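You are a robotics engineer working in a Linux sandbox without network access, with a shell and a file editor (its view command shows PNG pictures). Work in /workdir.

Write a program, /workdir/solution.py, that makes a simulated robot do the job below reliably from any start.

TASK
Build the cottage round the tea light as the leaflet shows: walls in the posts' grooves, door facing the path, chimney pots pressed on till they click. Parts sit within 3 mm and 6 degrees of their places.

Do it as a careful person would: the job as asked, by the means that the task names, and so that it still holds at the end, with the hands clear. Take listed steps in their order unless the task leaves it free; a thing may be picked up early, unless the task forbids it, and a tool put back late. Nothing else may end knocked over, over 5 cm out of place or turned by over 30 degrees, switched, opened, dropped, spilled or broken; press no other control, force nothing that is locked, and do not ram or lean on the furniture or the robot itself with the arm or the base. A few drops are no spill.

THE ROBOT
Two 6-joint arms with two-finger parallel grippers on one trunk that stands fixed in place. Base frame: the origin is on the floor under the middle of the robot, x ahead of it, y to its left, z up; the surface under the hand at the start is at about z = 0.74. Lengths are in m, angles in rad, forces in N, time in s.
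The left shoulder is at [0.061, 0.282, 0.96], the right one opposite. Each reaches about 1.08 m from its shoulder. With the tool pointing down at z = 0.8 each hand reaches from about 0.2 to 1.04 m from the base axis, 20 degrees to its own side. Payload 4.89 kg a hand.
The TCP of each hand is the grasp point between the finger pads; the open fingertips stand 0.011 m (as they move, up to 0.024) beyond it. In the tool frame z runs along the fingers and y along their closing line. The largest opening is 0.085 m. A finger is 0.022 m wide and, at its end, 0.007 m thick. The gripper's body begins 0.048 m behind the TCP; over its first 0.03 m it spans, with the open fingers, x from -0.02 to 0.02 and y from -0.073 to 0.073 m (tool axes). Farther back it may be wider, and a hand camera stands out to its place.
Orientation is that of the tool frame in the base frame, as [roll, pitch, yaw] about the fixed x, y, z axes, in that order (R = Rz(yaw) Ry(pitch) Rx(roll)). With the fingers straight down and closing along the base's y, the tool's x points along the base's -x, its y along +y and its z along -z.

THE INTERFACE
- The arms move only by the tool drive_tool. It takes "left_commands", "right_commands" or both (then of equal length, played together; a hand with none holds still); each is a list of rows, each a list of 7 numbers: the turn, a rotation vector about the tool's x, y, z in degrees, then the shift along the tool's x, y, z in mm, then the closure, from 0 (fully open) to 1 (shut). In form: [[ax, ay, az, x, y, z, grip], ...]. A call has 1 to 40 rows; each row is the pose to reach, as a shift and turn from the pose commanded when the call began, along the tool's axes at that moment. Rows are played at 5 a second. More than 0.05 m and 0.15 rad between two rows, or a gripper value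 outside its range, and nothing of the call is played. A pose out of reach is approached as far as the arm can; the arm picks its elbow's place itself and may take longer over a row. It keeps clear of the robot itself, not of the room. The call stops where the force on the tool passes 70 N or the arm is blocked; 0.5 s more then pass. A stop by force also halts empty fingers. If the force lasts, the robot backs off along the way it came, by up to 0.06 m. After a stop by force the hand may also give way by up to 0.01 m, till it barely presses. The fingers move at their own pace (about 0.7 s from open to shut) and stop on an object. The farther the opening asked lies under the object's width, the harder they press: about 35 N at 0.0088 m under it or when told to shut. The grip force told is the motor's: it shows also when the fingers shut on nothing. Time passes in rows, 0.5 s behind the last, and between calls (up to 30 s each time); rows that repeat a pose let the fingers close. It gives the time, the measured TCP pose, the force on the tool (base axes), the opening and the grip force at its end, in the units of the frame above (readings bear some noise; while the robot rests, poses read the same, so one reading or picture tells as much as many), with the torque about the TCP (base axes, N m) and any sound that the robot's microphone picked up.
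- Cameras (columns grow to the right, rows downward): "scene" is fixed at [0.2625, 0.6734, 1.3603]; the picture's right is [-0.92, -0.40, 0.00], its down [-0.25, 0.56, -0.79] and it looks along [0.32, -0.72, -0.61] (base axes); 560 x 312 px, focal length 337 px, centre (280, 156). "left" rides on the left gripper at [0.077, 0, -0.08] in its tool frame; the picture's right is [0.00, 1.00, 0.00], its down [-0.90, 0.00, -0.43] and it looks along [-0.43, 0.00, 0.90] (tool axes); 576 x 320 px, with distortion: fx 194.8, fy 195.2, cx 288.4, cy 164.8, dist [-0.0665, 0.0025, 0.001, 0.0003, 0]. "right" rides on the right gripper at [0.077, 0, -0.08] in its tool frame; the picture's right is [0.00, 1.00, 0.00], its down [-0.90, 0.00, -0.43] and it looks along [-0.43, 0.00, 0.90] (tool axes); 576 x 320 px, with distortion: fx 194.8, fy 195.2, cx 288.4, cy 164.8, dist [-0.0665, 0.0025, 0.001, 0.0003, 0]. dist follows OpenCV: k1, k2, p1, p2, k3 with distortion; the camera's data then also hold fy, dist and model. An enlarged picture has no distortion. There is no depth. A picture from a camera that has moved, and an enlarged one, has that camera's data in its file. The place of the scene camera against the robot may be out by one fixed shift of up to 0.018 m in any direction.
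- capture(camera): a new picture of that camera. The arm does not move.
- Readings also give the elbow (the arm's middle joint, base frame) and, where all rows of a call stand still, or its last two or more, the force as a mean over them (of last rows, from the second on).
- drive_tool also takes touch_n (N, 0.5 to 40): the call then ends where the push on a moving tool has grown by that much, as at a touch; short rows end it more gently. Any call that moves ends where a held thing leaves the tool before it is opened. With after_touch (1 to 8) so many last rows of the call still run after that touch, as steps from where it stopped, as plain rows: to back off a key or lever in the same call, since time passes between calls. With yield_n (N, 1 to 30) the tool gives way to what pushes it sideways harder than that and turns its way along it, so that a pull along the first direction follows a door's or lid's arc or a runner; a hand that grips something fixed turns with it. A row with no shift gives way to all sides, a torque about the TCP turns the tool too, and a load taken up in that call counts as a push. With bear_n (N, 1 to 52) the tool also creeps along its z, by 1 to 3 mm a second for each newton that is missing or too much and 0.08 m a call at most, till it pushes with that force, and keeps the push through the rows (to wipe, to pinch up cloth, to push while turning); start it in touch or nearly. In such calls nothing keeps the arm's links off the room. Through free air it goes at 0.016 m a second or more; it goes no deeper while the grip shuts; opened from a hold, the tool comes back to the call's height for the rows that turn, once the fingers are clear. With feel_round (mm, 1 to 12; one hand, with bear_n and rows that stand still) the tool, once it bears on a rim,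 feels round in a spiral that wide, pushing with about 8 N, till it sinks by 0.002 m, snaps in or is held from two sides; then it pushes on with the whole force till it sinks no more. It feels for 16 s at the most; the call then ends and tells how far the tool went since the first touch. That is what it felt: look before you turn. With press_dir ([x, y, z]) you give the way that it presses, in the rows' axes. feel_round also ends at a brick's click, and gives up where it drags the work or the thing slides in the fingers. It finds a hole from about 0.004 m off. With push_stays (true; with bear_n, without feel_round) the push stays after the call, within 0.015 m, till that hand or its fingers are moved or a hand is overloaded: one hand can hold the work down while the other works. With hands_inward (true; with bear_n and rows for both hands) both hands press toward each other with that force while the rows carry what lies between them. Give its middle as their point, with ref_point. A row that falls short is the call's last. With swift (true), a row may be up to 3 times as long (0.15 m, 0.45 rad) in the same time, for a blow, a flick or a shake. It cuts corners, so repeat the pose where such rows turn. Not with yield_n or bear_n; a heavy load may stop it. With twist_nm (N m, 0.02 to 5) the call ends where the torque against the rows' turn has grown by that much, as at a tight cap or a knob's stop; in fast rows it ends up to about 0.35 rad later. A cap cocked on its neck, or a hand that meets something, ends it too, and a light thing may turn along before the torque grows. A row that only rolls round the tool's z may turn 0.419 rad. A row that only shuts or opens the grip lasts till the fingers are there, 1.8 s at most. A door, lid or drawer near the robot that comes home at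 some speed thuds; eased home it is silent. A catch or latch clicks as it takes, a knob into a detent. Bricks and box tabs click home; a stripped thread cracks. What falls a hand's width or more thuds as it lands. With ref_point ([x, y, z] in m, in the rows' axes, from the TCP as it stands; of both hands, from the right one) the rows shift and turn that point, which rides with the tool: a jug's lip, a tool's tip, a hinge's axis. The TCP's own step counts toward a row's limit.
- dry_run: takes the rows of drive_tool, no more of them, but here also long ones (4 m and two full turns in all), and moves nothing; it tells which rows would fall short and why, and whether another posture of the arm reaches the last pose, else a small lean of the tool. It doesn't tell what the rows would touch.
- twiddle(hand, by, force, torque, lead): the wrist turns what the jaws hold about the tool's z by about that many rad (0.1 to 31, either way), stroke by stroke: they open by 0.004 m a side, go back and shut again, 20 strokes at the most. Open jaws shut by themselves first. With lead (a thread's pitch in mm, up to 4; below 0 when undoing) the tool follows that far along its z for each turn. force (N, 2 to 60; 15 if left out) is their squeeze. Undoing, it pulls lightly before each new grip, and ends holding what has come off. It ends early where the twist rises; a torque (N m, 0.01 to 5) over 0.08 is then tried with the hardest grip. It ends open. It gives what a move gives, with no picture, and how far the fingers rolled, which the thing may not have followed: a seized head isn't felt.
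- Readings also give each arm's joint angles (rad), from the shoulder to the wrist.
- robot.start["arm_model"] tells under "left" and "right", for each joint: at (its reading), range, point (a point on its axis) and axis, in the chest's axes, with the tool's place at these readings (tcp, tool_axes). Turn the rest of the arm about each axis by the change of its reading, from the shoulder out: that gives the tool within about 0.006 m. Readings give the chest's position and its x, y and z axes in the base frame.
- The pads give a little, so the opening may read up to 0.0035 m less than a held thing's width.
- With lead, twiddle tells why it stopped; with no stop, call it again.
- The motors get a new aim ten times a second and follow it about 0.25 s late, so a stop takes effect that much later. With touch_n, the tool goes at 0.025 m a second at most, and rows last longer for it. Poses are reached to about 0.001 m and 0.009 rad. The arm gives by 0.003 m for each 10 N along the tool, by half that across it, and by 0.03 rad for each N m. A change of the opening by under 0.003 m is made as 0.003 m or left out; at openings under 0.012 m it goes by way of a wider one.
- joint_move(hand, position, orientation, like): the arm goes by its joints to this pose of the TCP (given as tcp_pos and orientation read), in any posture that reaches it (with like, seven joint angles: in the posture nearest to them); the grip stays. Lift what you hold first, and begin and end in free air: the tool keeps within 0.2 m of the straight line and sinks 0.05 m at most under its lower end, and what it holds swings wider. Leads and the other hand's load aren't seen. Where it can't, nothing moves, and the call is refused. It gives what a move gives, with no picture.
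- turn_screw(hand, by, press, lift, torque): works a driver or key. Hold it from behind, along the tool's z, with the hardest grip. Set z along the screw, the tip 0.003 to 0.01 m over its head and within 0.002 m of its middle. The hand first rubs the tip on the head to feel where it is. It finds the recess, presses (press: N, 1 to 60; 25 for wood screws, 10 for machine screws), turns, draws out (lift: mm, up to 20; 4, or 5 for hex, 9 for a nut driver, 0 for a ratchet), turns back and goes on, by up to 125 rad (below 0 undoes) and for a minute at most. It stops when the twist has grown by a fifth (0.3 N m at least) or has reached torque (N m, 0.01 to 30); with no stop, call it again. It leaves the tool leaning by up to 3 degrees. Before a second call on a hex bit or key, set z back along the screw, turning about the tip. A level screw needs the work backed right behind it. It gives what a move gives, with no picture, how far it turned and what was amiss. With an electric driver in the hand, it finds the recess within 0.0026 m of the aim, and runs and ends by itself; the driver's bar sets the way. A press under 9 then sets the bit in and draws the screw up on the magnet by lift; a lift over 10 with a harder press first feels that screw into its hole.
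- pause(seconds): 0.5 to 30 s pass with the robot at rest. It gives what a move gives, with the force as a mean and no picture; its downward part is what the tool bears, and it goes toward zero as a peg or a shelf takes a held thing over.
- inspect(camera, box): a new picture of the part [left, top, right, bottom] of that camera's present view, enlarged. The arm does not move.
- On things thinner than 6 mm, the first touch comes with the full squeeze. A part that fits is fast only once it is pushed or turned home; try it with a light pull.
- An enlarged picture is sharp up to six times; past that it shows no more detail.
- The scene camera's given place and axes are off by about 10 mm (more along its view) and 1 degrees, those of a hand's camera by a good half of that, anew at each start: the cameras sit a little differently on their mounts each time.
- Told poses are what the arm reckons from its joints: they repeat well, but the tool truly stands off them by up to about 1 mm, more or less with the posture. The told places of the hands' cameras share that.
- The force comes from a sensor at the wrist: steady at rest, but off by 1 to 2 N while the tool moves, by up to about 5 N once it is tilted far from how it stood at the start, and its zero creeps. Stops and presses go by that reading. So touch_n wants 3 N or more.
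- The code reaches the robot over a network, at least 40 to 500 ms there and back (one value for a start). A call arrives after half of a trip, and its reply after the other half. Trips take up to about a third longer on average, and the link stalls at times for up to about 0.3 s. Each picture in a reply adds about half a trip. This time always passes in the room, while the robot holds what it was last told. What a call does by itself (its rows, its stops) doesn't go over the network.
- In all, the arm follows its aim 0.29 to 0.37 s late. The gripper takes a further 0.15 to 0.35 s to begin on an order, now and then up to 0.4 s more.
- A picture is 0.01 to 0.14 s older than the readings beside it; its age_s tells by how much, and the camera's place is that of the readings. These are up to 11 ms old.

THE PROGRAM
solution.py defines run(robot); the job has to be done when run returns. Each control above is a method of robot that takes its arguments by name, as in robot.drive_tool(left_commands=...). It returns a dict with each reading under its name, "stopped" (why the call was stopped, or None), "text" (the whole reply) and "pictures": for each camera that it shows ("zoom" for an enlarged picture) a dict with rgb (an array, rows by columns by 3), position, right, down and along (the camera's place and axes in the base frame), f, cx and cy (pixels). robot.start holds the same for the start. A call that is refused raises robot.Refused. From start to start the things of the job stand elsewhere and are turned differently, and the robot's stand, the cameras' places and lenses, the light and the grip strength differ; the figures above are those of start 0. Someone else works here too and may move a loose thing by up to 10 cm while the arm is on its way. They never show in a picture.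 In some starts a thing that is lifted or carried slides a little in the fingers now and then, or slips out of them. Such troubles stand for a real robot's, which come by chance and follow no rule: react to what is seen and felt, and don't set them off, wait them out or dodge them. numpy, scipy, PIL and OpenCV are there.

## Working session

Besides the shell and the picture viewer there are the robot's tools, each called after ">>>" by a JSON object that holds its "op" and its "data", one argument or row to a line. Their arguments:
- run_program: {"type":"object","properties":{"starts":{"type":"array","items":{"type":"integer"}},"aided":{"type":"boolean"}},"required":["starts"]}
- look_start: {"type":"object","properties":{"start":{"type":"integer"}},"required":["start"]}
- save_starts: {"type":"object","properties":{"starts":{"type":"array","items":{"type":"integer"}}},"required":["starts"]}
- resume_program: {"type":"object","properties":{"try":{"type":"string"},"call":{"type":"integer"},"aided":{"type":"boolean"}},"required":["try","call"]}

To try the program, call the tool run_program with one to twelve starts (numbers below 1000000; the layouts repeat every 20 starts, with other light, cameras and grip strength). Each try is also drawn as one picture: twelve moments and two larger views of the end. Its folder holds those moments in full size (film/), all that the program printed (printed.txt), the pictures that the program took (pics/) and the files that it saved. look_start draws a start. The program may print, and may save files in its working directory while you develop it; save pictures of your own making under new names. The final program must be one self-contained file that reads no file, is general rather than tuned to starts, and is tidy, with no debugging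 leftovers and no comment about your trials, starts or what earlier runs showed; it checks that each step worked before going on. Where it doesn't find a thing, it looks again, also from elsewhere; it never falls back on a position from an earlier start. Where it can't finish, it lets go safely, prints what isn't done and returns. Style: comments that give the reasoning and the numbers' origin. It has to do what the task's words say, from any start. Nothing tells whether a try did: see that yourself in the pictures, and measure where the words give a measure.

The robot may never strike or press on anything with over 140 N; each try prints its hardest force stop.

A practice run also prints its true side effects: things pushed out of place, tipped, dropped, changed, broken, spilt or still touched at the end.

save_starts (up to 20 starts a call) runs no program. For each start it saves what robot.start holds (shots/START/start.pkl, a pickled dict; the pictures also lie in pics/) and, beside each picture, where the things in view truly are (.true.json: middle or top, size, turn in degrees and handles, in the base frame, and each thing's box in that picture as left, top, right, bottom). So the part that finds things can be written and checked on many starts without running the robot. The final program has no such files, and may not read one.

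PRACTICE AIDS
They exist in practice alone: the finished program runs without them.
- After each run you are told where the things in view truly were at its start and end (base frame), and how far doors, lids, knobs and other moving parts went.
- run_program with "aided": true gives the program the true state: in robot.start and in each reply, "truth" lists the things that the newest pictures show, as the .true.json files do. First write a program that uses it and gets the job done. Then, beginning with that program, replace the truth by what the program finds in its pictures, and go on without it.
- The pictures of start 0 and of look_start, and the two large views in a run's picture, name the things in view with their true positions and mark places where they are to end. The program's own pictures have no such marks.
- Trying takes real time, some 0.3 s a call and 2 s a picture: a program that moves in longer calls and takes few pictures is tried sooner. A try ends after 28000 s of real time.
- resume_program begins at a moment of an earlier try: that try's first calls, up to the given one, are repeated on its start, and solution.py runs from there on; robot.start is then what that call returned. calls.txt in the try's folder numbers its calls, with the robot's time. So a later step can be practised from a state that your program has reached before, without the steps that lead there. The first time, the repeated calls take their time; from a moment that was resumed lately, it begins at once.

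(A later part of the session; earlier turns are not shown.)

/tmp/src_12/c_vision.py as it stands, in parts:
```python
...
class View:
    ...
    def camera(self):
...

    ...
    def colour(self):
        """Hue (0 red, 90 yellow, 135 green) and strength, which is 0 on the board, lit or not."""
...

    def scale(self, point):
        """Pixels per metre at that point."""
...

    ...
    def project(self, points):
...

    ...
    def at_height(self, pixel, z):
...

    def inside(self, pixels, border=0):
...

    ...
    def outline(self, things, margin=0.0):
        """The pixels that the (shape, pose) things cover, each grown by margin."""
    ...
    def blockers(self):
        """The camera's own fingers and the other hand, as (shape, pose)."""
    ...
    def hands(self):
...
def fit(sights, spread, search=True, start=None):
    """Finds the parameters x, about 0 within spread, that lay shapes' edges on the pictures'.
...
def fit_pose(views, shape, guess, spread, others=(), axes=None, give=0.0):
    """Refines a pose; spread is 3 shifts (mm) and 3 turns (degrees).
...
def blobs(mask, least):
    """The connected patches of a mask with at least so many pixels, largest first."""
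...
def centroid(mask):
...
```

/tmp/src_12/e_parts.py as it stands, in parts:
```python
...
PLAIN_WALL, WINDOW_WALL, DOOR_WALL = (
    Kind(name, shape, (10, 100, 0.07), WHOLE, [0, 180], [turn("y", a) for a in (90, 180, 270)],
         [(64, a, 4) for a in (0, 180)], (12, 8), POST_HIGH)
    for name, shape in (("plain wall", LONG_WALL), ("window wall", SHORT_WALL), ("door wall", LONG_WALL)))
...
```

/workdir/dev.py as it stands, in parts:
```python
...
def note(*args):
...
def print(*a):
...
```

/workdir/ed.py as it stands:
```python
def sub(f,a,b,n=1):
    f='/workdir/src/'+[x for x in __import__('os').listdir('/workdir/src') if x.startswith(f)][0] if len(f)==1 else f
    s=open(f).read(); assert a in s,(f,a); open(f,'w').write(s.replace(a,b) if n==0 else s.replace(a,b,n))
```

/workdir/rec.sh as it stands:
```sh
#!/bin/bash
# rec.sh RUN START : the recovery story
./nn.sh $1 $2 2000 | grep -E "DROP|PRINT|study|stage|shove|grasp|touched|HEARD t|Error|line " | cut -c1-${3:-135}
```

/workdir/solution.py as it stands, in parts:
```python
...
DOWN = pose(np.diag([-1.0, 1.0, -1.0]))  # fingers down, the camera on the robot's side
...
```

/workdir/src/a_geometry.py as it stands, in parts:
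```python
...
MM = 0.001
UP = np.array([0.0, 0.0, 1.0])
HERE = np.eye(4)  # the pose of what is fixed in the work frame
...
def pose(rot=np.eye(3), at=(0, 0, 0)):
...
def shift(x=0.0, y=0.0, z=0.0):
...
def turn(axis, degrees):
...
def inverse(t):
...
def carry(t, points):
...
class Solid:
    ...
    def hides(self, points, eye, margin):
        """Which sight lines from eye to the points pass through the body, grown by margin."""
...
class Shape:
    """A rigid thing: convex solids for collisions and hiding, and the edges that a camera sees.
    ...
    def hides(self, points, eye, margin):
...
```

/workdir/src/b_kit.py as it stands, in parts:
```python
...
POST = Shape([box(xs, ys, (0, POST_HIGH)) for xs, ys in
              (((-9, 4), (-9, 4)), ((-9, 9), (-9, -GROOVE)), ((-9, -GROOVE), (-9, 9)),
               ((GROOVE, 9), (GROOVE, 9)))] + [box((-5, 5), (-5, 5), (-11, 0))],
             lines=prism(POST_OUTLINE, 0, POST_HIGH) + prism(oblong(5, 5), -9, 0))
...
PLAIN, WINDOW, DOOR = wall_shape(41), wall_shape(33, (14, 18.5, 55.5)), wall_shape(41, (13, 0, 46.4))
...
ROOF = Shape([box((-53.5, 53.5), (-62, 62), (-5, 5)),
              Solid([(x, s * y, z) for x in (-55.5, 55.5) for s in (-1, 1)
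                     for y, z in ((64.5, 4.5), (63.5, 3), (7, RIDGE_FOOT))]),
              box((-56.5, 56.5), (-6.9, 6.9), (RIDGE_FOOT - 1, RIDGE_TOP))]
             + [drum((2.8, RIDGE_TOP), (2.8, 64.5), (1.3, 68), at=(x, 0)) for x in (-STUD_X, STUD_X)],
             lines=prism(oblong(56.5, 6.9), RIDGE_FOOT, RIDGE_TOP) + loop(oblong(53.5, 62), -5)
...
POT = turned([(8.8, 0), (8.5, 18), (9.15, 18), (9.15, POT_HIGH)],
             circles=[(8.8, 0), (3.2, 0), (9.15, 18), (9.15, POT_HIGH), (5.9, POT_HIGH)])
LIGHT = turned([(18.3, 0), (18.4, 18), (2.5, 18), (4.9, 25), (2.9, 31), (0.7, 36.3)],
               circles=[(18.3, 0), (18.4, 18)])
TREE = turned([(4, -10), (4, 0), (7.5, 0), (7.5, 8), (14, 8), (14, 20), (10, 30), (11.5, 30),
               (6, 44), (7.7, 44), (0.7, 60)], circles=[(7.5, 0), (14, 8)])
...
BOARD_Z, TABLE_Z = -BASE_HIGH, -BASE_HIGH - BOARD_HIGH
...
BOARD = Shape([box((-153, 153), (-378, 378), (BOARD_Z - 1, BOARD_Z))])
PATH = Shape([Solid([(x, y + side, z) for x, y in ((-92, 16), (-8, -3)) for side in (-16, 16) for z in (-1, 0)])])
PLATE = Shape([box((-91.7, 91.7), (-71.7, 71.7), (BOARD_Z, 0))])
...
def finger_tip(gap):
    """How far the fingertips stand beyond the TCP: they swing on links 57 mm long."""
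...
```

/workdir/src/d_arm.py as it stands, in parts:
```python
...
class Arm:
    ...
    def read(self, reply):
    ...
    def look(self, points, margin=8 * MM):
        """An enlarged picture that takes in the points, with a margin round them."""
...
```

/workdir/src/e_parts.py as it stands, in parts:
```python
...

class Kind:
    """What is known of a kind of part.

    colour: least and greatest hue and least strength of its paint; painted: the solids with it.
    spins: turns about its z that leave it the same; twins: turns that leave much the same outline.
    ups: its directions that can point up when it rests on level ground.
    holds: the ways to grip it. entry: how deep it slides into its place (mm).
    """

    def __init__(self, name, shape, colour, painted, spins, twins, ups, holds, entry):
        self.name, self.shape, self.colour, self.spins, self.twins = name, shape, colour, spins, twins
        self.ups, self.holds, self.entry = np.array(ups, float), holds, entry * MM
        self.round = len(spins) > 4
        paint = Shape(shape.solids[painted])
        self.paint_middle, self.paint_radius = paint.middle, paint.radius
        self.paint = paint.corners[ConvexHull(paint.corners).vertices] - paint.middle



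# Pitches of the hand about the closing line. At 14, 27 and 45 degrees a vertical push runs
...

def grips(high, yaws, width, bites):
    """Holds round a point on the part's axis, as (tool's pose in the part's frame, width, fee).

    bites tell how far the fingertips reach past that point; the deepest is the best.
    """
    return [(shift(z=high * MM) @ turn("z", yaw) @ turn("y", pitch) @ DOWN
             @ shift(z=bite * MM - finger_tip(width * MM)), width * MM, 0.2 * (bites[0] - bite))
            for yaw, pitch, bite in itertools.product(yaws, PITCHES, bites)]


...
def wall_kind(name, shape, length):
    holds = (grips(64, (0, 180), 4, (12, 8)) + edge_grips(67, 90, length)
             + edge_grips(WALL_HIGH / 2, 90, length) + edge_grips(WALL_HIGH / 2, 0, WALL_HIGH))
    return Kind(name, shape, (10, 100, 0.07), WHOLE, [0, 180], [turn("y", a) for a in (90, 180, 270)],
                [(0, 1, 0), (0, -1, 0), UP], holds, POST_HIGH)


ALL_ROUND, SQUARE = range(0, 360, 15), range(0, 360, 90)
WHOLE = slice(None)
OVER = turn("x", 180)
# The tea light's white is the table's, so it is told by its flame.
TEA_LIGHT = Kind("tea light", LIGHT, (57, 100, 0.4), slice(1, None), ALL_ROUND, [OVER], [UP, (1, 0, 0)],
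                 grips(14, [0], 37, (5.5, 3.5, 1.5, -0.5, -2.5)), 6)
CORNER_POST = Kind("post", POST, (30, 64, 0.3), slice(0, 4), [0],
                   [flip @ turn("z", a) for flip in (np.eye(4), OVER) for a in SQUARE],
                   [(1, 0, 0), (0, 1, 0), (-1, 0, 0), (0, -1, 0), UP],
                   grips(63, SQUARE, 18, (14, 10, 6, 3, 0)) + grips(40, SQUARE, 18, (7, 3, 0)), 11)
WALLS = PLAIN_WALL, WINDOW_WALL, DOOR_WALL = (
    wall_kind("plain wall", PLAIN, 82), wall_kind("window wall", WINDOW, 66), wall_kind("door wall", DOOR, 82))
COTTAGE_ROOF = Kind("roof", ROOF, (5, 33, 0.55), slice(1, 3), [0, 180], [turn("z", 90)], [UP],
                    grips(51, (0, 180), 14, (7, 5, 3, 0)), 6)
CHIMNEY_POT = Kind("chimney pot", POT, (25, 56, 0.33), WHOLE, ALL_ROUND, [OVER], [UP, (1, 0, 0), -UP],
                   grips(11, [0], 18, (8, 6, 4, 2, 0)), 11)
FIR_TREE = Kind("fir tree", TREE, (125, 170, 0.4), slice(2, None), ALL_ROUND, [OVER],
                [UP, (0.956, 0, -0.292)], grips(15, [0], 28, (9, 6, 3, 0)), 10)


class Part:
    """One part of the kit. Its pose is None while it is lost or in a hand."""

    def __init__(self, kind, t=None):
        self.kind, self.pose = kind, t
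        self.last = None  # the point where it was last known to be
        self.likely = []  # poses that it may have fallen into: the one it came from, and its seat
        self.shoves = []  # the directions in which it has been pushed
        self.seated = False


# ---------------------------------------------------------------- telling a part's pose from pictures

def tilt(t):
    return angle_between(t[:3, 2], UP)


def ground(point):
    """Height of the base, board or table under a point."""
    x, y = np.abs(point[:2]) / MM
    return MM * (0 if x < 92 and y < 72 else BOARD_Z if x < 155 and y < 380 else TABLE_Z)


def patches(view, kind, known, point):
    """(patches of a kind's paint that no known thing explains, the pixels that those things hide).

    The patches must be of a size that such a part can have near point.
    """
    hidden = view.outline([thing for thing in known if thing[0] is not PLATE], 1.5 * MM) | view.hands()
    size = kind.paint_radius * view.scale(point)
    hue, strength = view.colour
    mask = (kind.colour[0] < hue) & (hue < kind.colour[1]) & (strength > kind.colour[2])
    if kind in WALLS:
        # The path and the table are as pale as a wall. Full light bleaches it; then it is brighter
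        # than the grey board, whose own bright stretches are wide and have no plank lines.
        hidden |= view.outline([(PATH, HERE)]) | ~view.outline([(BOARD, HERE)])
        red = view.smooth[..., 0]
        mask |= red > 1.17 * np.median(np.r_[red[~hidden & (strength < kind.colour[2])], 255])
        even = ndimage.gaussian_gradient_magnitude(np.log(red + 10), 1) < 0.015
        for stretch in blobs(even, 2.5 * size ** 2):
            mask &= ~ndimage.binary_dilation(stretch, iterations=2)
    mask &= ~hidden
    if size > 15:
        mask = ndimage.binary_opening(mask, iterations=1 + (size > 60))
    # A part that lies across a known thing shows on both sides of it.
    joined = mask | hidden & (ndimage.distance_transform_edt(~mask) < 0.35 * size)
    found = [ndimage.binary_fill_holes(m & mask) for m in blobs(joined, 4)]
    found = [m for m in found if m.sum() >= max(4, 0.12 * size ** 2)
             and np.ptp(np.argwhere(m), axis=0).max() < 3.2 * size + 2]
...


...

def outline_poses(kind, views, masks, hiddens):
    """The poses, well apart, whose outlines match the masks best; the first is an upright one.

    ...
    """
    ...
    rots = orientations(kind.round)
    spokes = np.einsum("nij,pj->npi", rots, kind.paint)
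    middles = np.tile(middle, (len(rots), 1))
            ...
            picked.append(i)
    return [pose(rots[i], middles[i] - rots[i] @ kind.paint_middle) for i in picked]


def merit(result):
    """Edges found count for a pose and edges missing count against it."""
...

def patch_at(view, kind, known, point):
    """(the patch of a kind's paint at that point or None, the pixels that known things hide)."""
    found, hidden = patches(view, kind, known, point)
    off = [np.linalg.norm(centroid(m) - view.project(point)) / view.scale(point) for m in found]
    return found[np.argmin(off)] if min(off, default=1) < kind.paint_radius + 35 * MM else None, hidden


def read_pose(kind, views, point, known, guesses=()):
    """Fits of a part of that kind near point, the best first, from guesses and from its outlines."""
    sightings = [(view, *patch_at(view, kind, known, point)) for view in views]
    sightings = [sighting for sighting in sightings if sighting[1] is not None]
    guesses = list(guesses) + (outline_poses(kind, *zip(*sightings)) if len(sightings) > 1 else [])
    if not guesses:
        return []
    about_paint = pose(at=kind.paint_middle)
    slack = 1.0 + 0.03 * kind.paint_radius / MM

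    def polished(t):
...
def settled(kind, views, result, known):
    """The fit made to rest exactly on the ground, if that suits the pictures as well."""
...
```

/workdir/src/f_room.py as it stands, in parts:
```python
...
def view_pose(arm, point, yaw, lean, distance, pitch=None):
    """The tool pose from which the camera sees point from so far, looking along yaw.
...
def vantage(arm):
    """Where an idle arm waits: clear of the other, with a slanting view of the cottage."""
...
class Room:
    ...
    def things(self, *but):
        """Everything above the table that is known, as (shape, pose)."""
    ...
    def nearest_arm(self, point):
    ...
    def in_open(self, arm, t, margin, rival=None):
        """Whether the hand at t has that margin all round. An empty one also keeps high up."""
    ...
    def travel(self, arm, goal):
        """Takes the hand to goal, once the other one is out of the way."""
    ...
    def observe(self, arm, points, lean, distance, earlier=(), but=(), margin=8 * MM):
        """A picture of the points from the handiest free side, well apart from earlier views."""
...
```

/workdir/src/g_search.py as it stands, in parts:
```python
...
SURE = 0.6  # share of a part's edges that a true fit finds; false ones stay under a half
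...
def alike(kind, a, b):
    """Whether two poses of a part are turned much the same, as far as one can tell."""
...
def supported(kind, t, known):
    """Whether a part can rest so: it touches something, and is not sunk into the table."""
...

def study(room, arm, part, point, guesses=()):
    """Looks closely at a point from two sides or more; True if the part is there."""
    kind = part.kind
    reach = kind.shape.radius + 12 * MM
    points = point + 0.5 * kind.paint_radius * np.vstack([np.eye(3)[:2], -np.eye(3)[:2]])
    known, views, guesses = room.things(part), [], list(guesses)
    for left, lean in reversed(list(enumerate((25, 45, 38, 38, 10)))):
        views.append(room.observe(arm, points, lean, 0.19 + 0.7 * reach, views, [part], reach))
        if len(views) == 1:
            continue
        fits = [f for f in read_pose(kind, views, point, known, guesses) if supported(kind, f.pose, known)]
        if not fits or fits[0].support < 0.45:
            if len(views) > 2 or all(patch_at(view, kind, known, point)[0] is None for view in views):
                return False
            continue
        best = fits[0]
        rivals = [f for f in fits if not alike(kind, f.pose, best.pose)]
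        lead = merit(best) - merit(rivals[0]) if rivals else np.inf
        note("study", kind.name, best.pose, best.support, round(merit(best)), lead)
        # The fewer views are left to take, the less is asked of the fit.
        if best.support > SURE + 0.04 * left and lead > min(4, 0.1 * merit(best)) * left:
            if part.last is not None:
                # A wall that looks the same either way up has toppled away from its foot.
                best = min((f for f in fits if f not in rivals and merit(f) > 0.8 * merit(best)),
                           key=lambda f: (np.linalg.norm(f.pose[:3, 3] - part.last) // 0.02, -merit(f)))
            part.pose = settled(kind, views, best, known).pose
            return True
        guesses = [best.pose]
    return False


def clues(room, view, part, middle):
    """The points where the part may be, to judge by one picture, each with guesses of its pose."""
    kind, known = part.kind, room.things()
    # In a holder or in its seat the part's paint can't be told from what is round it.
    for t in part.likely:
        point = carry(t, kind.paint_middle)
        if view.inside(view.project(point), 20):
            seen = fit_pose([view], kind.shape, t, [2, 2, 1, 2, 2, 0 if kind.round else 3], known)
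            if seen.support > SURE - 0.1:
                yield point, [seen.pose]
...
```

```bash
cd /workdir && cat > /tmp/e1.py <<'EOF'
from ed import sub
sub('e', '''class Kind:
    """What is known of a kind of part.

    colour: least and greatest hue and least strength of its paint; painted: the solids with it.
    spins: turns about its z that leave it the same; twins: turns that leave much the same outline.
    ups: its directions that can point up when it rests on level ground.
    holds: the ways to grip it. entry: how deep it slides into its place (mm).
    """

    def __init__(self, name, shape, colour, painted, spins, twins, ups, holds, entry):
        self.name, self.shape, self.colour, self.spins, self.twins = name, shape, colour, spins, twins
        self.ups, self.holds, self.entry = np.array(ups, float), holds, entry * MM
        self.round = len(spins) > 4
        paint = Shape(shape.solids[painted])
        self.paint_middle, self.paint_radius = paint.middle, paint.radius
        self.paint = paint.corners[ConvexHull(paint.corners).vertices] - paint.middle


''', '''PALE = (10, 100, 0.07)


class Paint:
    """A colour (least and greatest hue, least strength) and the solids of a part that have it."""

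    def __init__(self, colour, solids):
        self.colour, self.solids = colour, solids
        shape = Shape(solids)
        self.middle, self.radius = shape.middle, shape.radius
        self.spokes = shape.corners[ConvexHull(shape.corners).vertices] - shape.middle
        self.inner = np.vstack([s.middle + k * (s.corners - s.middle) for s in solids for k in (0.4, 0.7)])

    def mask(self, view, hidden):
        """The pixels of that colour. Full light bleaches pale paint; it then outshines the board."""
        hue, strength = view.colour
        mask = (self.colour[0] < hue) & (hue < self.colour[1]) & (strength > self.colour[2])
        if self.colour is PALE:
            red = view.smooth[..., 0]
            mask |= red > 1.17 * np.median(np.r_[red[~hidden & (strength < PALE[2])], 255])
        return mask


class Kind:
    """What is known of a kind of part.

    paints: what tells it in a picture, the plainest first.
    spins: turns about its z that leave it the same; twins: turns that leave much the same outline.
    ups: its directions that can point up when it rests on level ground.
    holds: the ways to grip it. entry: how deep it slides into its place (mm).
    """

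    def __init__(self, name, shape, paints, spins, twins, ups, holds, entry):
        self.name, self.shape, self.paints, self.spins, self.twins = name, shape, paints, spins, twins
        self.ups, self.holds, self.entry = np.array(ups, float), holds, entry * MM
        self.paint, self.round = paints[0], len(spins) > 4

''')
sub('e', '''def grips(high, yaws, width, bites):
    """Holds round a point on the part's axis, as (tool's pose in the part's frame, width, fee).

    bites tell how far the fingertips reach past that point; the deepest is the best.
    """
    return [(shift(z=high * MM) @ turn("z", yaw) @ turn("y", pitch) @ DOWN
             @ shift(z=bite * MM - finger_tip(width * MM)), width * MM, 0.2 * (bites[0] - bite))
''', '''def grips(high, yaws, width, bites, fee=0.0):
    """Holds round a point on the part's axis, as (tool's pose in the part's frame, width, fee).

    bites tell how far the fingertips reach past that point; the deepest is the best.
    """
    return [(shift(z=high * MM) @ turn("z", yaw) @ turn("y", pitch) @ DOWN
             @ shift(z=bite * MM - finger_tip(width * MM)), width * MM, fee + 0.2 * (bites[0] - bite))
''')
sub('e', '''    return Kind(name, shape, (10, 100, 0.07), WHOLE, [0, 180], [turn("y", a) for a in (90, 180, 270)],
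''', '''    return Kind(name, shape, [Paint(PALE, shape.solids)], [0, 180], [turn("y", a) for a in (90, 180, 270)],
''')
s=open('/workdir/src/e_parts.py').read()
a=s.index('WHOLE = slice(None)'); b=s.index('# ---------------------------------------------------------------- telling a part')
s=s[:a]+'''OVER = turn("x", 180)
# The tea light's white is the table's, so it is told by its flame, unless it has rolled onto that.
TEA_LIGHT = Kind("tea light", LIGHT, [Paint((57, 100, 0.4), LIGHT.solids[1:]), Paint(PALE, LIGHT.solids[:1])],
                 ALL_ROUND, [OVER], [UP, (1, 0, 0), (0.719, 0, -0.695)],
                 grips(14, [0], 37, (5.5, 3.5, 1.5, -0.5, -2.5)) + grips(7, [0], 37, (5, 2, -1), 2.5), 6)
CORNER_POST = Kind("post", POST, [Paint((30, 64, 0.3), POST.solids[:4])], [0],
                   [flip @ turn("z", a) for flip in (np.eye(4), OVER) for a in SQUARE],
                   [(1, 0, 0), (0, 1, 0), (-1, 0, 0), (0, -1, 0), UP],
                   grips(63, SQUARE, 18, (14, 10, 6, 3, 0)) + grips(40, SQUARE, 18, (7, 3, 0))
                   + grips(20, SQUARE, 18, (7, 3), 2.5), 11)
WALLS = PLAIN_WALL, WINDOW_WALL, DOOR_WALL = (
    wall_kind("plain wall", PLAIN, 82), wall_kind("window wall", WINDOW, 66), wall_kind("door wall", DOOR, 82))
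COTTAGE_ROOF = Kind("roof", ROOF, [Paint((5, 33, 0.55), ROOF.solids[1:3])], [0, 180], [turn("z", 90)], [UP],
                    grips(51, (0, 180), 14, (7, 5, 3, 0)), 6)
CHIMNEY_POT = Kind("chimney pot", POT, [Paint((25, 56, 0.33), POT.solids)], ALL_ROUND, [OVER],
                   [UP, (1, 0, 0), -UP], grips(11, [0], 18, (8, 6, 4, 2, 0))
                   + grips(17, [0], 18, (4, 2, 0), 2.5) + grips(5, [0], 18, (4, 2), 2.5), 11)
FIR_TREE = Kind("fir tree", TREE, [Paint((125, 170, 0.4), TREE.solids[2:])], ALL_ROUND, [OVER],
                [UP, (0.956, 0, -0.292)], grips(15, [0], 28, (9, 6, 3, 0))
                + grips(10, [0], 28, (5, 2), 2.5) + grips(20, [0], 28, (5, 2), 2.5), 10)


class Part:
    """One part of the kit. Its pose is None while it is lost or in a hand."""

    def __init__(self, kind, t=None):
        self.kind, self.pose = kind, t
        self.was = None  # the pose that it last stood in
        self.last = None  # the point where it was last known to be
        self.seat = None  # the pose that it was last on its way to
        self.tried, self.shoves = [], []  # the grasps and the directions of push used on it
        self.seated = False

    @property
    def middle(self):
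        return carry(self.pose, self.kind.shape.middle)

    def lose(self):
        if self.pose is not None:
            self.was, self.last, self.pose = self.pose, self.middle, None


'''+s[b:]
a=s.index('def patches('); b=s.index('    mask &= ~hidden\n')
s=s[:a]+'''def covered(view, paint, known):
    """The pixels of known things. The path and the table are as pale as pale paint."""
    hidden = view.outline([thing for thing in known if thing[0] is not PLATE], 1.5 * MM) | view.hands()
    if paint.colour is PALE:
        hidden |= view.outline([(PATH, HERE)]) | ~view.outline([(BOARD, HERE)])
    return hidden


def patches(view, paint, known, point):
    """(patches of a paint that no known thing explains, the pixels that those things hide).

    The patches must be of a size that such a part can have near point.
    """
    hidden, size = covered(view, paint, known), paint.radius * view.scale(point)
    mask = paint.mask(view, hidden)
    if paint.colour is PALE:
        # The board's own bright stretches are wider than the part, and have no plank lines.
        even = ndimage.gaussian_gradient_magnitude(np.log(view.smooth[..., 0] + 10), 1) < 0.015
        for stretch in blobs(even, 2.8 * size ** 2):
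            mask &= ~ndimage.binary_dilation(stretch, iterations=2)
'''+s[b:]
open('/workdir/src/e_parts.py','w').write(s)
sub('e','def outline_poses(kind, views, masks, hiddens):','def outline_poses(kind, paint, views, masks, hiddens):')
sub('e','rots, kind.paint)','rots, paint.spokes)')
sub('e','rots[i] @ kind.paint_middle)','rots[i] @ paint.middle)')
sub('e','''def patch_at(view, kind, known, point):
    """(the patch of a kind's paint at that point or None, the pixels that known things hide)."""
    found, hidden = patches(view, kind, known, point)
    off = [np.linalg.norm(centroid(m) - view.project(point)) / view.scale(point) for m in found]
    return found[np.argmin(off)] if min(off, default=1) < kind.paint_radius + 35 * MM else None, hidden


def read_pose(kind, views, point, known, guesses=()):
    """Fits of a part of that kind near point, the best first, from guesses and from its outlines."""
    sightings = [(view, *patch_at(view, kind, known, point)) for view in views]
    sightings = [sighting for sighting in sightings if sighting[1] is not None]
    guesses = list(guesses) + (outline_poses(kind, *zip(*sightings)) if len(sightings) > 1 else [])
    if not guesses:
        return []
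    about_paint = pose(at=kind.paint_middle)
    slack = 1.0 + 0.03 * kind.paint_radius / MM
''','''def sightings(views, paint, known, point):
    """(view, patch, hidden pixels) for each view that shows a patch of the paint at that point."""
    seen = []
    for view in views:
        found, hidden = patches(view, paint, known, point)
        off = [np.linalg.norm(centroid(m) - view.project(point)) / view.scale(point) for m in found]
        if min(off, default=1) < paint.radius + 35 * MM:
            seen.append((view, found[np.argmin(off)], hidden))
    return seen


def painted(kind, views, t, known):
    """The share of a part's paint at t, of what would show, that has its colour in the pictures.

    Edges alone can deceive: an empty holder has much the same ones as the part that fits it.
    """
    paint, hits = kind.paint, []
    points = carry(t, paint.inner)
    bare = [(Shape([solid]), t) for solid in kind.shape.solids if solid not in paint.solids]
    for view in views:
        shown = view.inside(view.project(points), 1)
        for shape, at in known + bare + view.blockers():
            back = inverse(at)
            shown &= ~shape.hides(carry(back, points), carry(back, view.camera[:3, 3]), 0.0)
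        u, v = np.rint(view.project(points[shown])).astype(int).T
        hits += list(paint.mask(view, covered(view, paint, known))[v, u])
    return np.mean(hits) if len(hits) > 0.1 * len(points) * len(views) else 1.0


def read_pose(kind, views, point, known, guesses=()):
    """Fits of a part of that kind near point, the best first, from guesses and from its outlines."""
    guesses = list(guesses)
    for paint in kind.paints:
        seen = sightings(views, paint, known, point)
        if len(seen) > 1:
            guesses += outline_poses(kind, paint, *zip(*seen))
            break
    if not guesses:
        return []
    about_paint = pose(at=kind.paint.middle)
    slack = 1.0 + 0.03 * kind.paint.radius / MM
''')
EOF
python3 /tmp/e1.py; grep -n "paint_\|patch_at\|\.likely\|\.colour" src/*.py; cat off.py | head -60; ls cases
```

```text
src/e_parts.py:12:        self.colour, self.solids = colour, solids
src/e_parts.py:20:        hue, strength = view.colour
src/e_parts.py:21:        mask = (self.colour[0] < hue) & (hue < self.colour[1]) & (strength > self.colour[2])
src/e_parts.py:22:        if self.colour is PALE:
src/e_parts.py:138:    if paint.colour is PALE:
src/e_parts.py:150:    if paint.colour is PALE:
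src/g_search.py:107:    points = point + 0.5 * kind.paint_radius * np.vstack([np.eye(3)[:2], -np.eye(3)[:2]])
src/g_search.py:115:            if len(views) > 2 or all(patch_at(view, kind, known, point)[0] is None for view in views):
src/g_search.py:138:    for t in part.likely:
src/g_search.py:139:        point = carry(t, kind.paint_middle)
src/g_search.py:145:        point = view.at_height(centroid(patch), BOARD_Z * MM + min(kind.paint_middle[2], 0.025))
src/g_search.py:146:        whole = view.inside(np.argwhere(patch)[:, ::-1], 2).all() or kind.paint_radius > 0.04
src/i_job.py:47:    arm.held, part.pose, part.likely = (part, inverse(arm.tool) @ seen.pose), None, [seen.pose, grasp.seat]
"""offline helpers: loads src/*.py into this namespace"""
import glob,sys,time,pickle
for f in sorted(glob.glob('/workdir/src/*.py')): exec(compile(open(f).read(),f,'exec'))
from tools import loadlog,zooms
from mv import mont,load
np.set_printoptions(suppress=True,precision=3,linewidth=160)
class FakeArm:
    def __init__(s,start,side):
        tool=pose(Rotation.from_euler('xyz',start[side+'_orientation']).as_matrix(),start[side+'_tcp_pos'])
        s.told_mount=inverse(tool)@camera_pose(start['pictures'][side]); s.mount=s.told_mount.copy(); s.frame=np.eye(4); s.grey=np.ones(3); s.side=side
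def overlay(view,items,scale=2,crop=None,wires=()):
    im=cv2.resize(view.rgb.astype(np.uint8),None,fx=scale,fy=scale,interpolation=cv2.INTER_CUBIC); allp=[]
    for shape,t in wires:
        for so in shape.solids:
            h=ConvexHull(so.corners); P=carry(inverse(view.camera)@t,so.corners)
            for f,(simp,nb) in enumerate(zip(h.simplices,h.neighbors)):
                for k in range(3):
                    if abs(h.equations[f,:3]@h.equations[nb[k],:3])<0.99:
                        a,b=P[np.delete(simp,k)]
                        if min(a[2],b[2])>0.01: cv2.line(im,*[tuple(np.round((view.pixels(q)+0.5)*scale-0.5).astype(int).tolist()) for q in (a,b)],(0,0,255),1)
    for shape,t in items:
        e=Edges(view,shape,inverse(view.camera)@t,[],0.0); allp.append(e.pixels)
        for p in e.pixels: 
            q=np.round((p+0.5)*scale-0.5).astype(int); im[q[1],q[0]]=(0,255,255); im[q[1]+1,q[0]]=(0,0,255)
    if crop:
        allp=np.vstack(allp); c=((allp.min(0)+allp.max(0))/2*scale).astype(int) if len(allp) else np.array(im.shape[1::-1])//2
        x0=int(np.clip(c[0]-crop[0]//2,0,max(0,im.shape[1]-crop[0]))); y0=int(np.clip(c[1]-crop[1]//2,0,max(0,im.shape[0]-crop[1])))
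        im=im[y0:y0+crop[1],x0:x0+crop[0]]
    return im
DATA=['8_2','9_25','9_46','9_70','9_91','9_113','9_157']
def ready(run):
    """views (work frame), arms, truth things with 'at' in mm in the true B frame"""
    log=loadlog(run); z=zooms(log); arms={h:FakeArm(log[0][2],h) for h in('left','right')}
    views=[View(p,arms[h],g) for i,h,p,g,t in z]
    seen={}
    for i,h,p,g,t in z:
        for q in t or []: seen[(q['name'],tuple(q['centre']))]=q
    post=sorted([t['centre'] for t in seen.values() if 'post' in t['name']])[0]; B=np.array([post[0]+0.09,post[1]+0.14,0.766])
    for t in seen.values(): t['at']=(np.array(t['centre'])-B)*1000
    import os; c=f'/tmp/cal_{run}.pkl'
    if os.path.exists(c):
        for h,d in pickle.load(open(c,'rb')).items(): arms[h].__dict__.update(d)
    else:
        arms['right'].frame=inverse(spot_base(views[0],0.74)); calibrate(views[1:5])
        arms['left'].frame=arms['right'].frame; calibrate(views[-8:-4])
        pickle.dump({h:a.__dict__ for h,a in arms.items()},open(c,'wb'))
    return views,arms,list(seen.values())
def replayed(run):
    """{call: View} of a full run, with the arms calibrated as in that run; arms; log"""
    import os
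    log=loadlog(run); z=zooms(log); arms={h:FakeArm(log[0][2],h) for h in('left','right')}
    views={i:View(p,arms[h],g) for i,h,p,g,t in z}
    from mv import rundir
    c=rundir(run)+'/cal.pkl'
    if os.path.exists(c):
        for h,d in pickle.load(open(c,'rb')).items(): arms[h].__dict__.update(d)
    else:
        v=list(views.values())
        arms['left'].frame=inverse(spot_base(v[0],0.74)); calibrate(v[1:5])
        arms['right'].frame=arms['left'].frame; calibrate(v[7:11])
13_7.pkl
13_8.pkl
13_9.pkl
14_10.pkl
14_8.pkl
15_13.pkl
15_14.pkl
15_15.pkl
```

```bash
cd /workdir && cat > /tmp/e2.py <<'EOF'
from ed import sub
s=open('/workdir/src/e_parts.py').read()
a=s.index('def painted('); b=s.index('def read_pose(')
s=s[:a]+'''def painted(kind, views, t, known):
    """Whether the pictures mostly have a part's colour where its paint would show at t.

    Edges alone can deceive: an empty holder has much the same ones as the part that fits it.
    """
    for paint in kind.paints:
        points, hits = carry(t, paint.inner), []
        bare = [(Shape([solid]), t) for solid in kind.shape.solids if solid not in paint.solids]
        for view in views:
            shown = view.inside(view.project(points), 1)
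            for shape, at in known + bare + view.blockers():
                back = inverse(at)
                shown &= ~shape.hides(carry(back, points), carry(back, view.camera[:3, 3]), 0.0)
            u, v = np.rint(view.project(points[shown])).astype(int).T
            hits += list(paint.mask(view, covered(view, paint, known))[v, u])
        if len(hits) > 0.2 * len(points) * len(views):
            note("painted", kind.name, np.mean(hits))
            return np.mean(hits) > 0.4
    return True


'''+s[b:]
open('/workdir/src/e_parts.py','w').write(s)

s=open('/workdir/src/g_search.py').read()
a=s.index('def study(')
s=s[:a]+'''def study(room, arm, part, point, guesses=()):
    """Looks closely at a point from two sides or more; True if the part is there."""
    kind = part.kind
    reach = kind.shape.radius + 12 * MM
    points = point + 0.5 * kind.paint.radius * np.vstack([np.eye(3)[:2], -np.eye(3)[:2]])
    known, views, guesses = room.things(part), [], list(guesses)
    for left, lean in reversed(list(enumerate((25, 45, 38, 38, 10)))):
        views.append(room.observe(arm, points, lean, 0.19 + 0.7 * reach, views, [part], reach))
        if len(views) == 1:
            continue
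        fits = [f for f in read_pose(kind, views, point, known, guesses) if supported(kind, f.pose, known)]
        if not fits or fits[0].support < 0.45 or not painted(kind, views, fits[0].pose, known):
            if len(views) > 2 or not any(sightings(views, paint, known, point) for paint in kind.paints):
                return False
            continue
        best = fits[0]
        rivals = [f for f in fits if not alike(kind, f.pose, best.pose)]
        lead = merit(best) - merit(rivals[0]) if rivals else np.inf
        note("study", kind.name, best.pose, best.support, round(merit(best)), lead)
        # The fewer views are left to take, the less is asked of the fit.
        if best.support > SURE + 0.04 * left and lead > min(4, 0.1 * merit(best)) * left:
            if part.last is not None:
                # A wall that looks the same either way up has toppled away from its foot.
                best = min((f for f in fits if f not in rivals and merit(f) > 0.8 * merit(best)),
                           key=lambda f: (np.linalg.norm(f.pose[:3, 3] - part.last) // 0.02, -merit(f)))
            part.pose = settled(kind, views, best, known).pose
            return True
        guesses = [best.pose]
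    return False


def clues(room, view, part, middle):
    """The points where the part may be, to judge by one picture, each with guesses of its pose."""
    kind, known = part.kind, room.things()
    # In a holder or in its seat the part's paint can't be told from what is round it.
    for t in (part.was, part.seat):
        if t is not None and view.inside(view.project(carry(t, kind.paint.middle)), 20):
            seen = fit_pose([view], kind.shape, t, [2, 2, 1, 2, 2, 0 if kind.round else 3], known)
            if seen.support > SURE - 0.1 and painted(kind, [view], seen.pose, known):
                yield carry(t, kind.paint.middle), [seen.pose]
    # Only a part that has been handled can have rolled onto its plainest paint.
    for paint in kind.paints if part.tried else kind.paints[:1]:
        for patch in patches(view, paint, known, middle)[0][:4]:
            point = view.at_height(centroid(patch), BOARD_Z * MM + min(paint.middle[2], 0.025))
            whole = view.inside(np.argwhere(patch)[:, ::-1], 2).all() or paint.radius > 0.04
            if whole and abs(point[1]) < 0.5 and -0.42 < point[0] < 0.2:
                yield point, []


# Patches of the table that the camera takes in one by one: middle (mm) and the yaw to look along.
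STATIONS = [((-150, -270), 0), ((40, -270), 0), ((-150, 230), 0), ((40, 230), 0),
            ((-40, 0), 60), ((-40, 0), -60), ((-40, -330), -60), ((-40, -330), 60),
            ((-40, 300), 60), ((-40, 300), -60), ((-330, -250), 0), ((-330, 250), 0)]
# The cottage hides what lies close to it, so it is also looked at from all sides.
ROUND_HOUSE = [((70, -50), 90), ((70, 50), -90), ((100, -20), 135), ((100, 20), -135), ((-30, 0), 0)]


def search(room, wanted):
    """Looks over the table till all the wanted parts are found, first where they were last."""
    def placed(stations, lean, swing=0):
        return [(np.array([*xy, BOARD_Z]) * MM, yaw + swing, lean) for xy, yaw in stations]

    stations = placed(STATIONS, 12) + placed(ROUND_HOUSE, 35)
    near = wanted[0].last
    if near is not None:
        near = np.r_[near[:2], ground(near)]
        stations = ([(near, yaw, lean) for yaw, lean in ((0, 12), (75, 12), (-60, 40), (60, 40))]
                    + sorted(stations, key=lambda s: np.linalg.norm(s[0] - near)))
    # Then all once more, at another slant: a gleam or a shadow may have hidden the part.
    for middle, yaw, lean in stations + placed(STATIONS, 35, 30):
        arm = room.nearest_arm(middle)
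        t = view_pose(arm, middle, yaw, lean, 0.38)
        if t is None or not room.in_open(arm, t, 20 * MM, vantage(arm.twin)):
            continue
        try:
            room.travel(arm, t)
        except Trouble as trouble:
            print(f"{trouble}; looking elsewhere")
            continue
        view = arm.look(middle, 0.165)
        for part in wanted:
            for point, guesses in clues(room, view, part, middle) if part.pose is None else ():
                try:
                    if study(room, room.nearest_arm(point), part, point, guesses):
                        break
                except Trouble as trouble:
                    print(f"{trouble}; looking elsewhere")
        if all(part.pose is not None for part in wanted):
            return True
    return False
'''
open('/workdir/src/g_search.py','w').write(s)
EOF
python3 /tmp/e2.py; sed -n 60,80p off.py; cat rp.py; for s in 48 51; do echo == $s; ./rec.sh 17 $s 120 | grep -v study | head -40; done
```

```text
        arms['right'].frame=arms['left'].frame; calibrate(v[7:11])
        pickle.dump({h:a.__dict__ for h,a in arms.items()},open(c,'wb'))
    return views,arms,log
"""replays a run's log through the present src; replay(run, upto) -> room, {function name: locals} at the stop"""
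from off import *
import traceback
class Stop(BaseException): pass
class Replay:
    class Refused(Exception): pass
    def __init__(s,log,upto): s.log=log; s.start=log[0][2]; s.n=0; s.upto=upto
    def __getattr__(s,name):
        def call(**kw):
            s.n+=1
            if s.n>=len(s.log) or s.n>s.upto: raise Stop()
            if s.log[s.n][0]!=name: print('diverged at',s.n); raise Stop()
            return s.log[s.n][2]
        return call
import off
NOTES=[]
off.note=note=lambda *a: NOTES.append(a)
def replay(run,upto=10**9,old=True):
    import types
    from mv import rundir
    ns=off.__dict__
    if old:
        ns={'note':note}; exec(open(rundir(run)+'/solution.py').read().split('# ======== development hooks')[0],ns)
    if '_put' not in ns:
        ns['_put']=ns['put']
        def put_(*a):
            try: ns['_put'](*a)
            except ns['Trouble'] as t: print('GIVEN UP',t)
        ns['put']=put_
    robot=Replay(loadlog(run),upto); room=ns['Room'](robot); fr={}
    try: ns['build'](room)
    except (Stop,ns['Trouble']) as e:
        print('stopped at',robot.n,repr(e)); tb=e.__traceback__
        while tb: fr[tb.tb_frame.f_code.co_name]=dict(tb.tb_frame.f_locals); tb=tb.tb_next
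    return room,fr,ns
def P(t): return f"<{np.round(t[:3,3]*1000,1).tolist()} yaw {heading(t):.1f} tilt {tilt(t):.1f}>"
== 48
[57 114s] grasp tea light right 13.7m 59.0m 0.0m [-0.0, 0.0, 30.0] [0.0, 0.0, 30.0]
[66 137s] INJECTED DROP tea light 9
[67 141s] PRINT the tea light slipped out of the fingers; trying again
[80 172s] grasp tea light left 1.3m 59.0m 0.0m [0.0, 0.0, -15.81] [0.0, 0.0, -15.0]
[101 206s] grasp post right 1.32 40.0m 0.0m [11.03, -10.97, 89.79] [-0.0, -14.0, -0.0]
[122 239s] grasp post right 0.65 40.0m 0.0m [0.0, 0.0, 90.13] [0.0, 0.0, -0.0]m
[129 252s] INJECTED DROP post 5
[130 255s] PRINT the post slipped out of the fingers; trying again
[141 283s] shove post right <[112.7, -52.7, 23.0] yaw -120.0 tilt 180.0> [-0.5, -0.87, 0.0]
[161 366s] stage post right 13.02 40.0m <[-60.0, -352.0, -6.0] yaw -90.0 tilt 90.0>
[180 420s] grasp post left 10.75 40.0m 0.0m [-34.92, 35.33, 84.31] [-35.18, -35.18, -84.92]
[182 430s] PRINT no clear way for the left hand; trying again
[182 430s] grasp post left 12.25 40.0m 0.0m [-34.92, 35.33, 84.31] [-35.18, -35.18, -84.92]
[183 431s] PRINT no clear way for the left hand; trying again
[183 431s] grasp post left 13.75 40.0m 0.0m [-34.92, 35.33, 84.31] [-35.18, -35.18, -84.92]
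[184 432s] PRINT no clear way for the left hand; trying again
[184 432s] grasp post left 15.25 40.0m 0.0m [-34.92, 35.33, 84.31] [-35.18, -35.18, -84.92]
[185 434s] PRINT no clear way for the left hand; trying again
[185 434s] grasp post left 16.75 40.0m 0.0m [-34.92, 35.33, 84.31] [-35.18, -35.18, -84.92]
[186 435s] PRINT no clear way for the left hand; trying again
[186 435s] grasp post left 18.25 40.0m 0.0m [-34.92, 35.33, 84.31] [-35.18, -35.18, -84.92]
[187 436s] PRINT no clear way for the left hand; trying again
[187 436s] PRINT GIVEN UP the post could not be put in its place
[187 436s] PRINT Not finished: the post could not be put in its place. Not in place: plain wall, window wall, window wal
== 51
[62 139s] grasp tea light right 9.6m 59.0m 0.0m [-0.0, 0.0, -1.63] [0.0, 0.0, 0.0]
[70 159s] INJECTED DROP tea light 1
[71 164s] PRINT the tea light slipped out of the fingers; trying again
[79 179s] grasp tea light right 50.8m 59.0m 0.0m [-0.0, 0.0, 26.8] [0.0, 0.0, 15.0]
[98 214s] grasp post right 0.72 40.0m 0.0m [0.0, 0.0, 90.18] [0.0, 0.0, -0.0]m
[120 245s] grasp post right 0.71 40.0m 0.0m [0.0, 0.0, 90.14] [0.0, 0.0, -0.0]m
[142 277s] grasp post right 0.72 40.0m 0.0m [0.0, 0.0, 90.27] [0.0, 0.0, 0.0]
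[164 309s] grasp post right 0.66 40.0m 0.0m [0.0, 0.0, -0.13] [0.0, 0.0, 90.0]
[190 348s] grasp plain wall right 2.09 26.0m 0.0m [10.99, -10.99, 89.53] [10.96, -11.01, 89.29]
[198 363s] INJECTED DROP plain wall 1
[199 366s] PRINT the plain wall slipped out of the fingers; trying again
[217 412s] shove plain wall right <[54.0, 0.8, 59.5] yaw 180.0 tilt 180.0> [1.0, 0.0, 0.0]
[255 507s] grasp plain wall right 0.90 26.0m 0.0m [0.0, -0.0, -89.95] [-0.0, -0.0, -90.18]
[259 517s] PRINT the plain wall has moved; trying again
[287 582s] shove plain wall right <[51.4, 0.5, 57.5] yaw 180.0 tilt 180.0> [1.0, 0.0, 0.0]
[347 734s] stage plain wall right 20.17 85.0m <[80.0, -203.0, -13.0] yaw 180.0 tilt 90.0>
[361 766s] PRINT the fingers did not close on the plain wall as they should; trying again
[379 810s] stage plain wall right 19.11 85.0m <[80.0, -203.0, -13.0] yaw 0.0 tilt 90.0>
[381 820s] PRINT no clear way for the right hand; trying again
[383 824s] stage plain wall right 19.12 85.0m <[80.0, -203.0, -13.0] yaw 0.0 tilt 90.0>
[385 831s] PRINT no clear way for the right hand; trying again
[387 834s] stage plain wall right 19.12 85.0m <[80.0, -203.0, -13.0] yaw 0.0 tilt 90.0>
[389 842s] PRINT no clear way for the right hand; trying again
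[391 846s] stage plain wall right 19.12 85.0m <[80.0, -203.0, -13.0] yaw 180.0 tilt 90.0>
[393 854s] PRINT no clear way for the right hand; trying again
[393 854s] PRINT GIVEN UP the plain wall could not be put in its place
[395 857s] grasp window wall left 1.79 26.0m 0.0m [-10.75, -11.24, -89.55] [0.01, -14.0, 0.07]
[401 867s] INJECTED DROP window wall 3
[402 870s] PRINT the window wall slipped out of the fingers; trying again
[412 888s] grasp window wall left 2.04 26.0m 0.0m [10.99, -10.99, 89.49] [0.01, -14.0, 0.1]
[437 930s] grasp window wall left 1.37 26.0m 0.0m [-10.78, -11.2, -89.58] [-0.04, -14.0, -0.29]
[444 944s] INJECTED DROP window wall 5
[445 946s] PRINT the window wall slipped out of the fingers; trying again
[512 1082s] PRINT GIVEN UP the window wall is nowhere to be seen
[515 1088s] grasp door wall left 0.50 26.0m 0.0m [0.14, -0.14, -89.99] [0.0, 0.0, -89.53]
[522 1100s] INJECTED DROP door wall 2
[523 1102s] PRINT the door wall slipped out of the fingers; trying again
[548 1153s] grasp door wall left 12.02 85.0m 28.0m [-41.98, 30.78, 100.79] [0.15, -45.0, 0.36]
[574 1193s] grasp roof left 1.34 36.0m 0.0m [-6.58, -12.95, -53.63] [0.0, -14.0, 0.0]
[581 1206s] INJECTED DROP roof 5
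```

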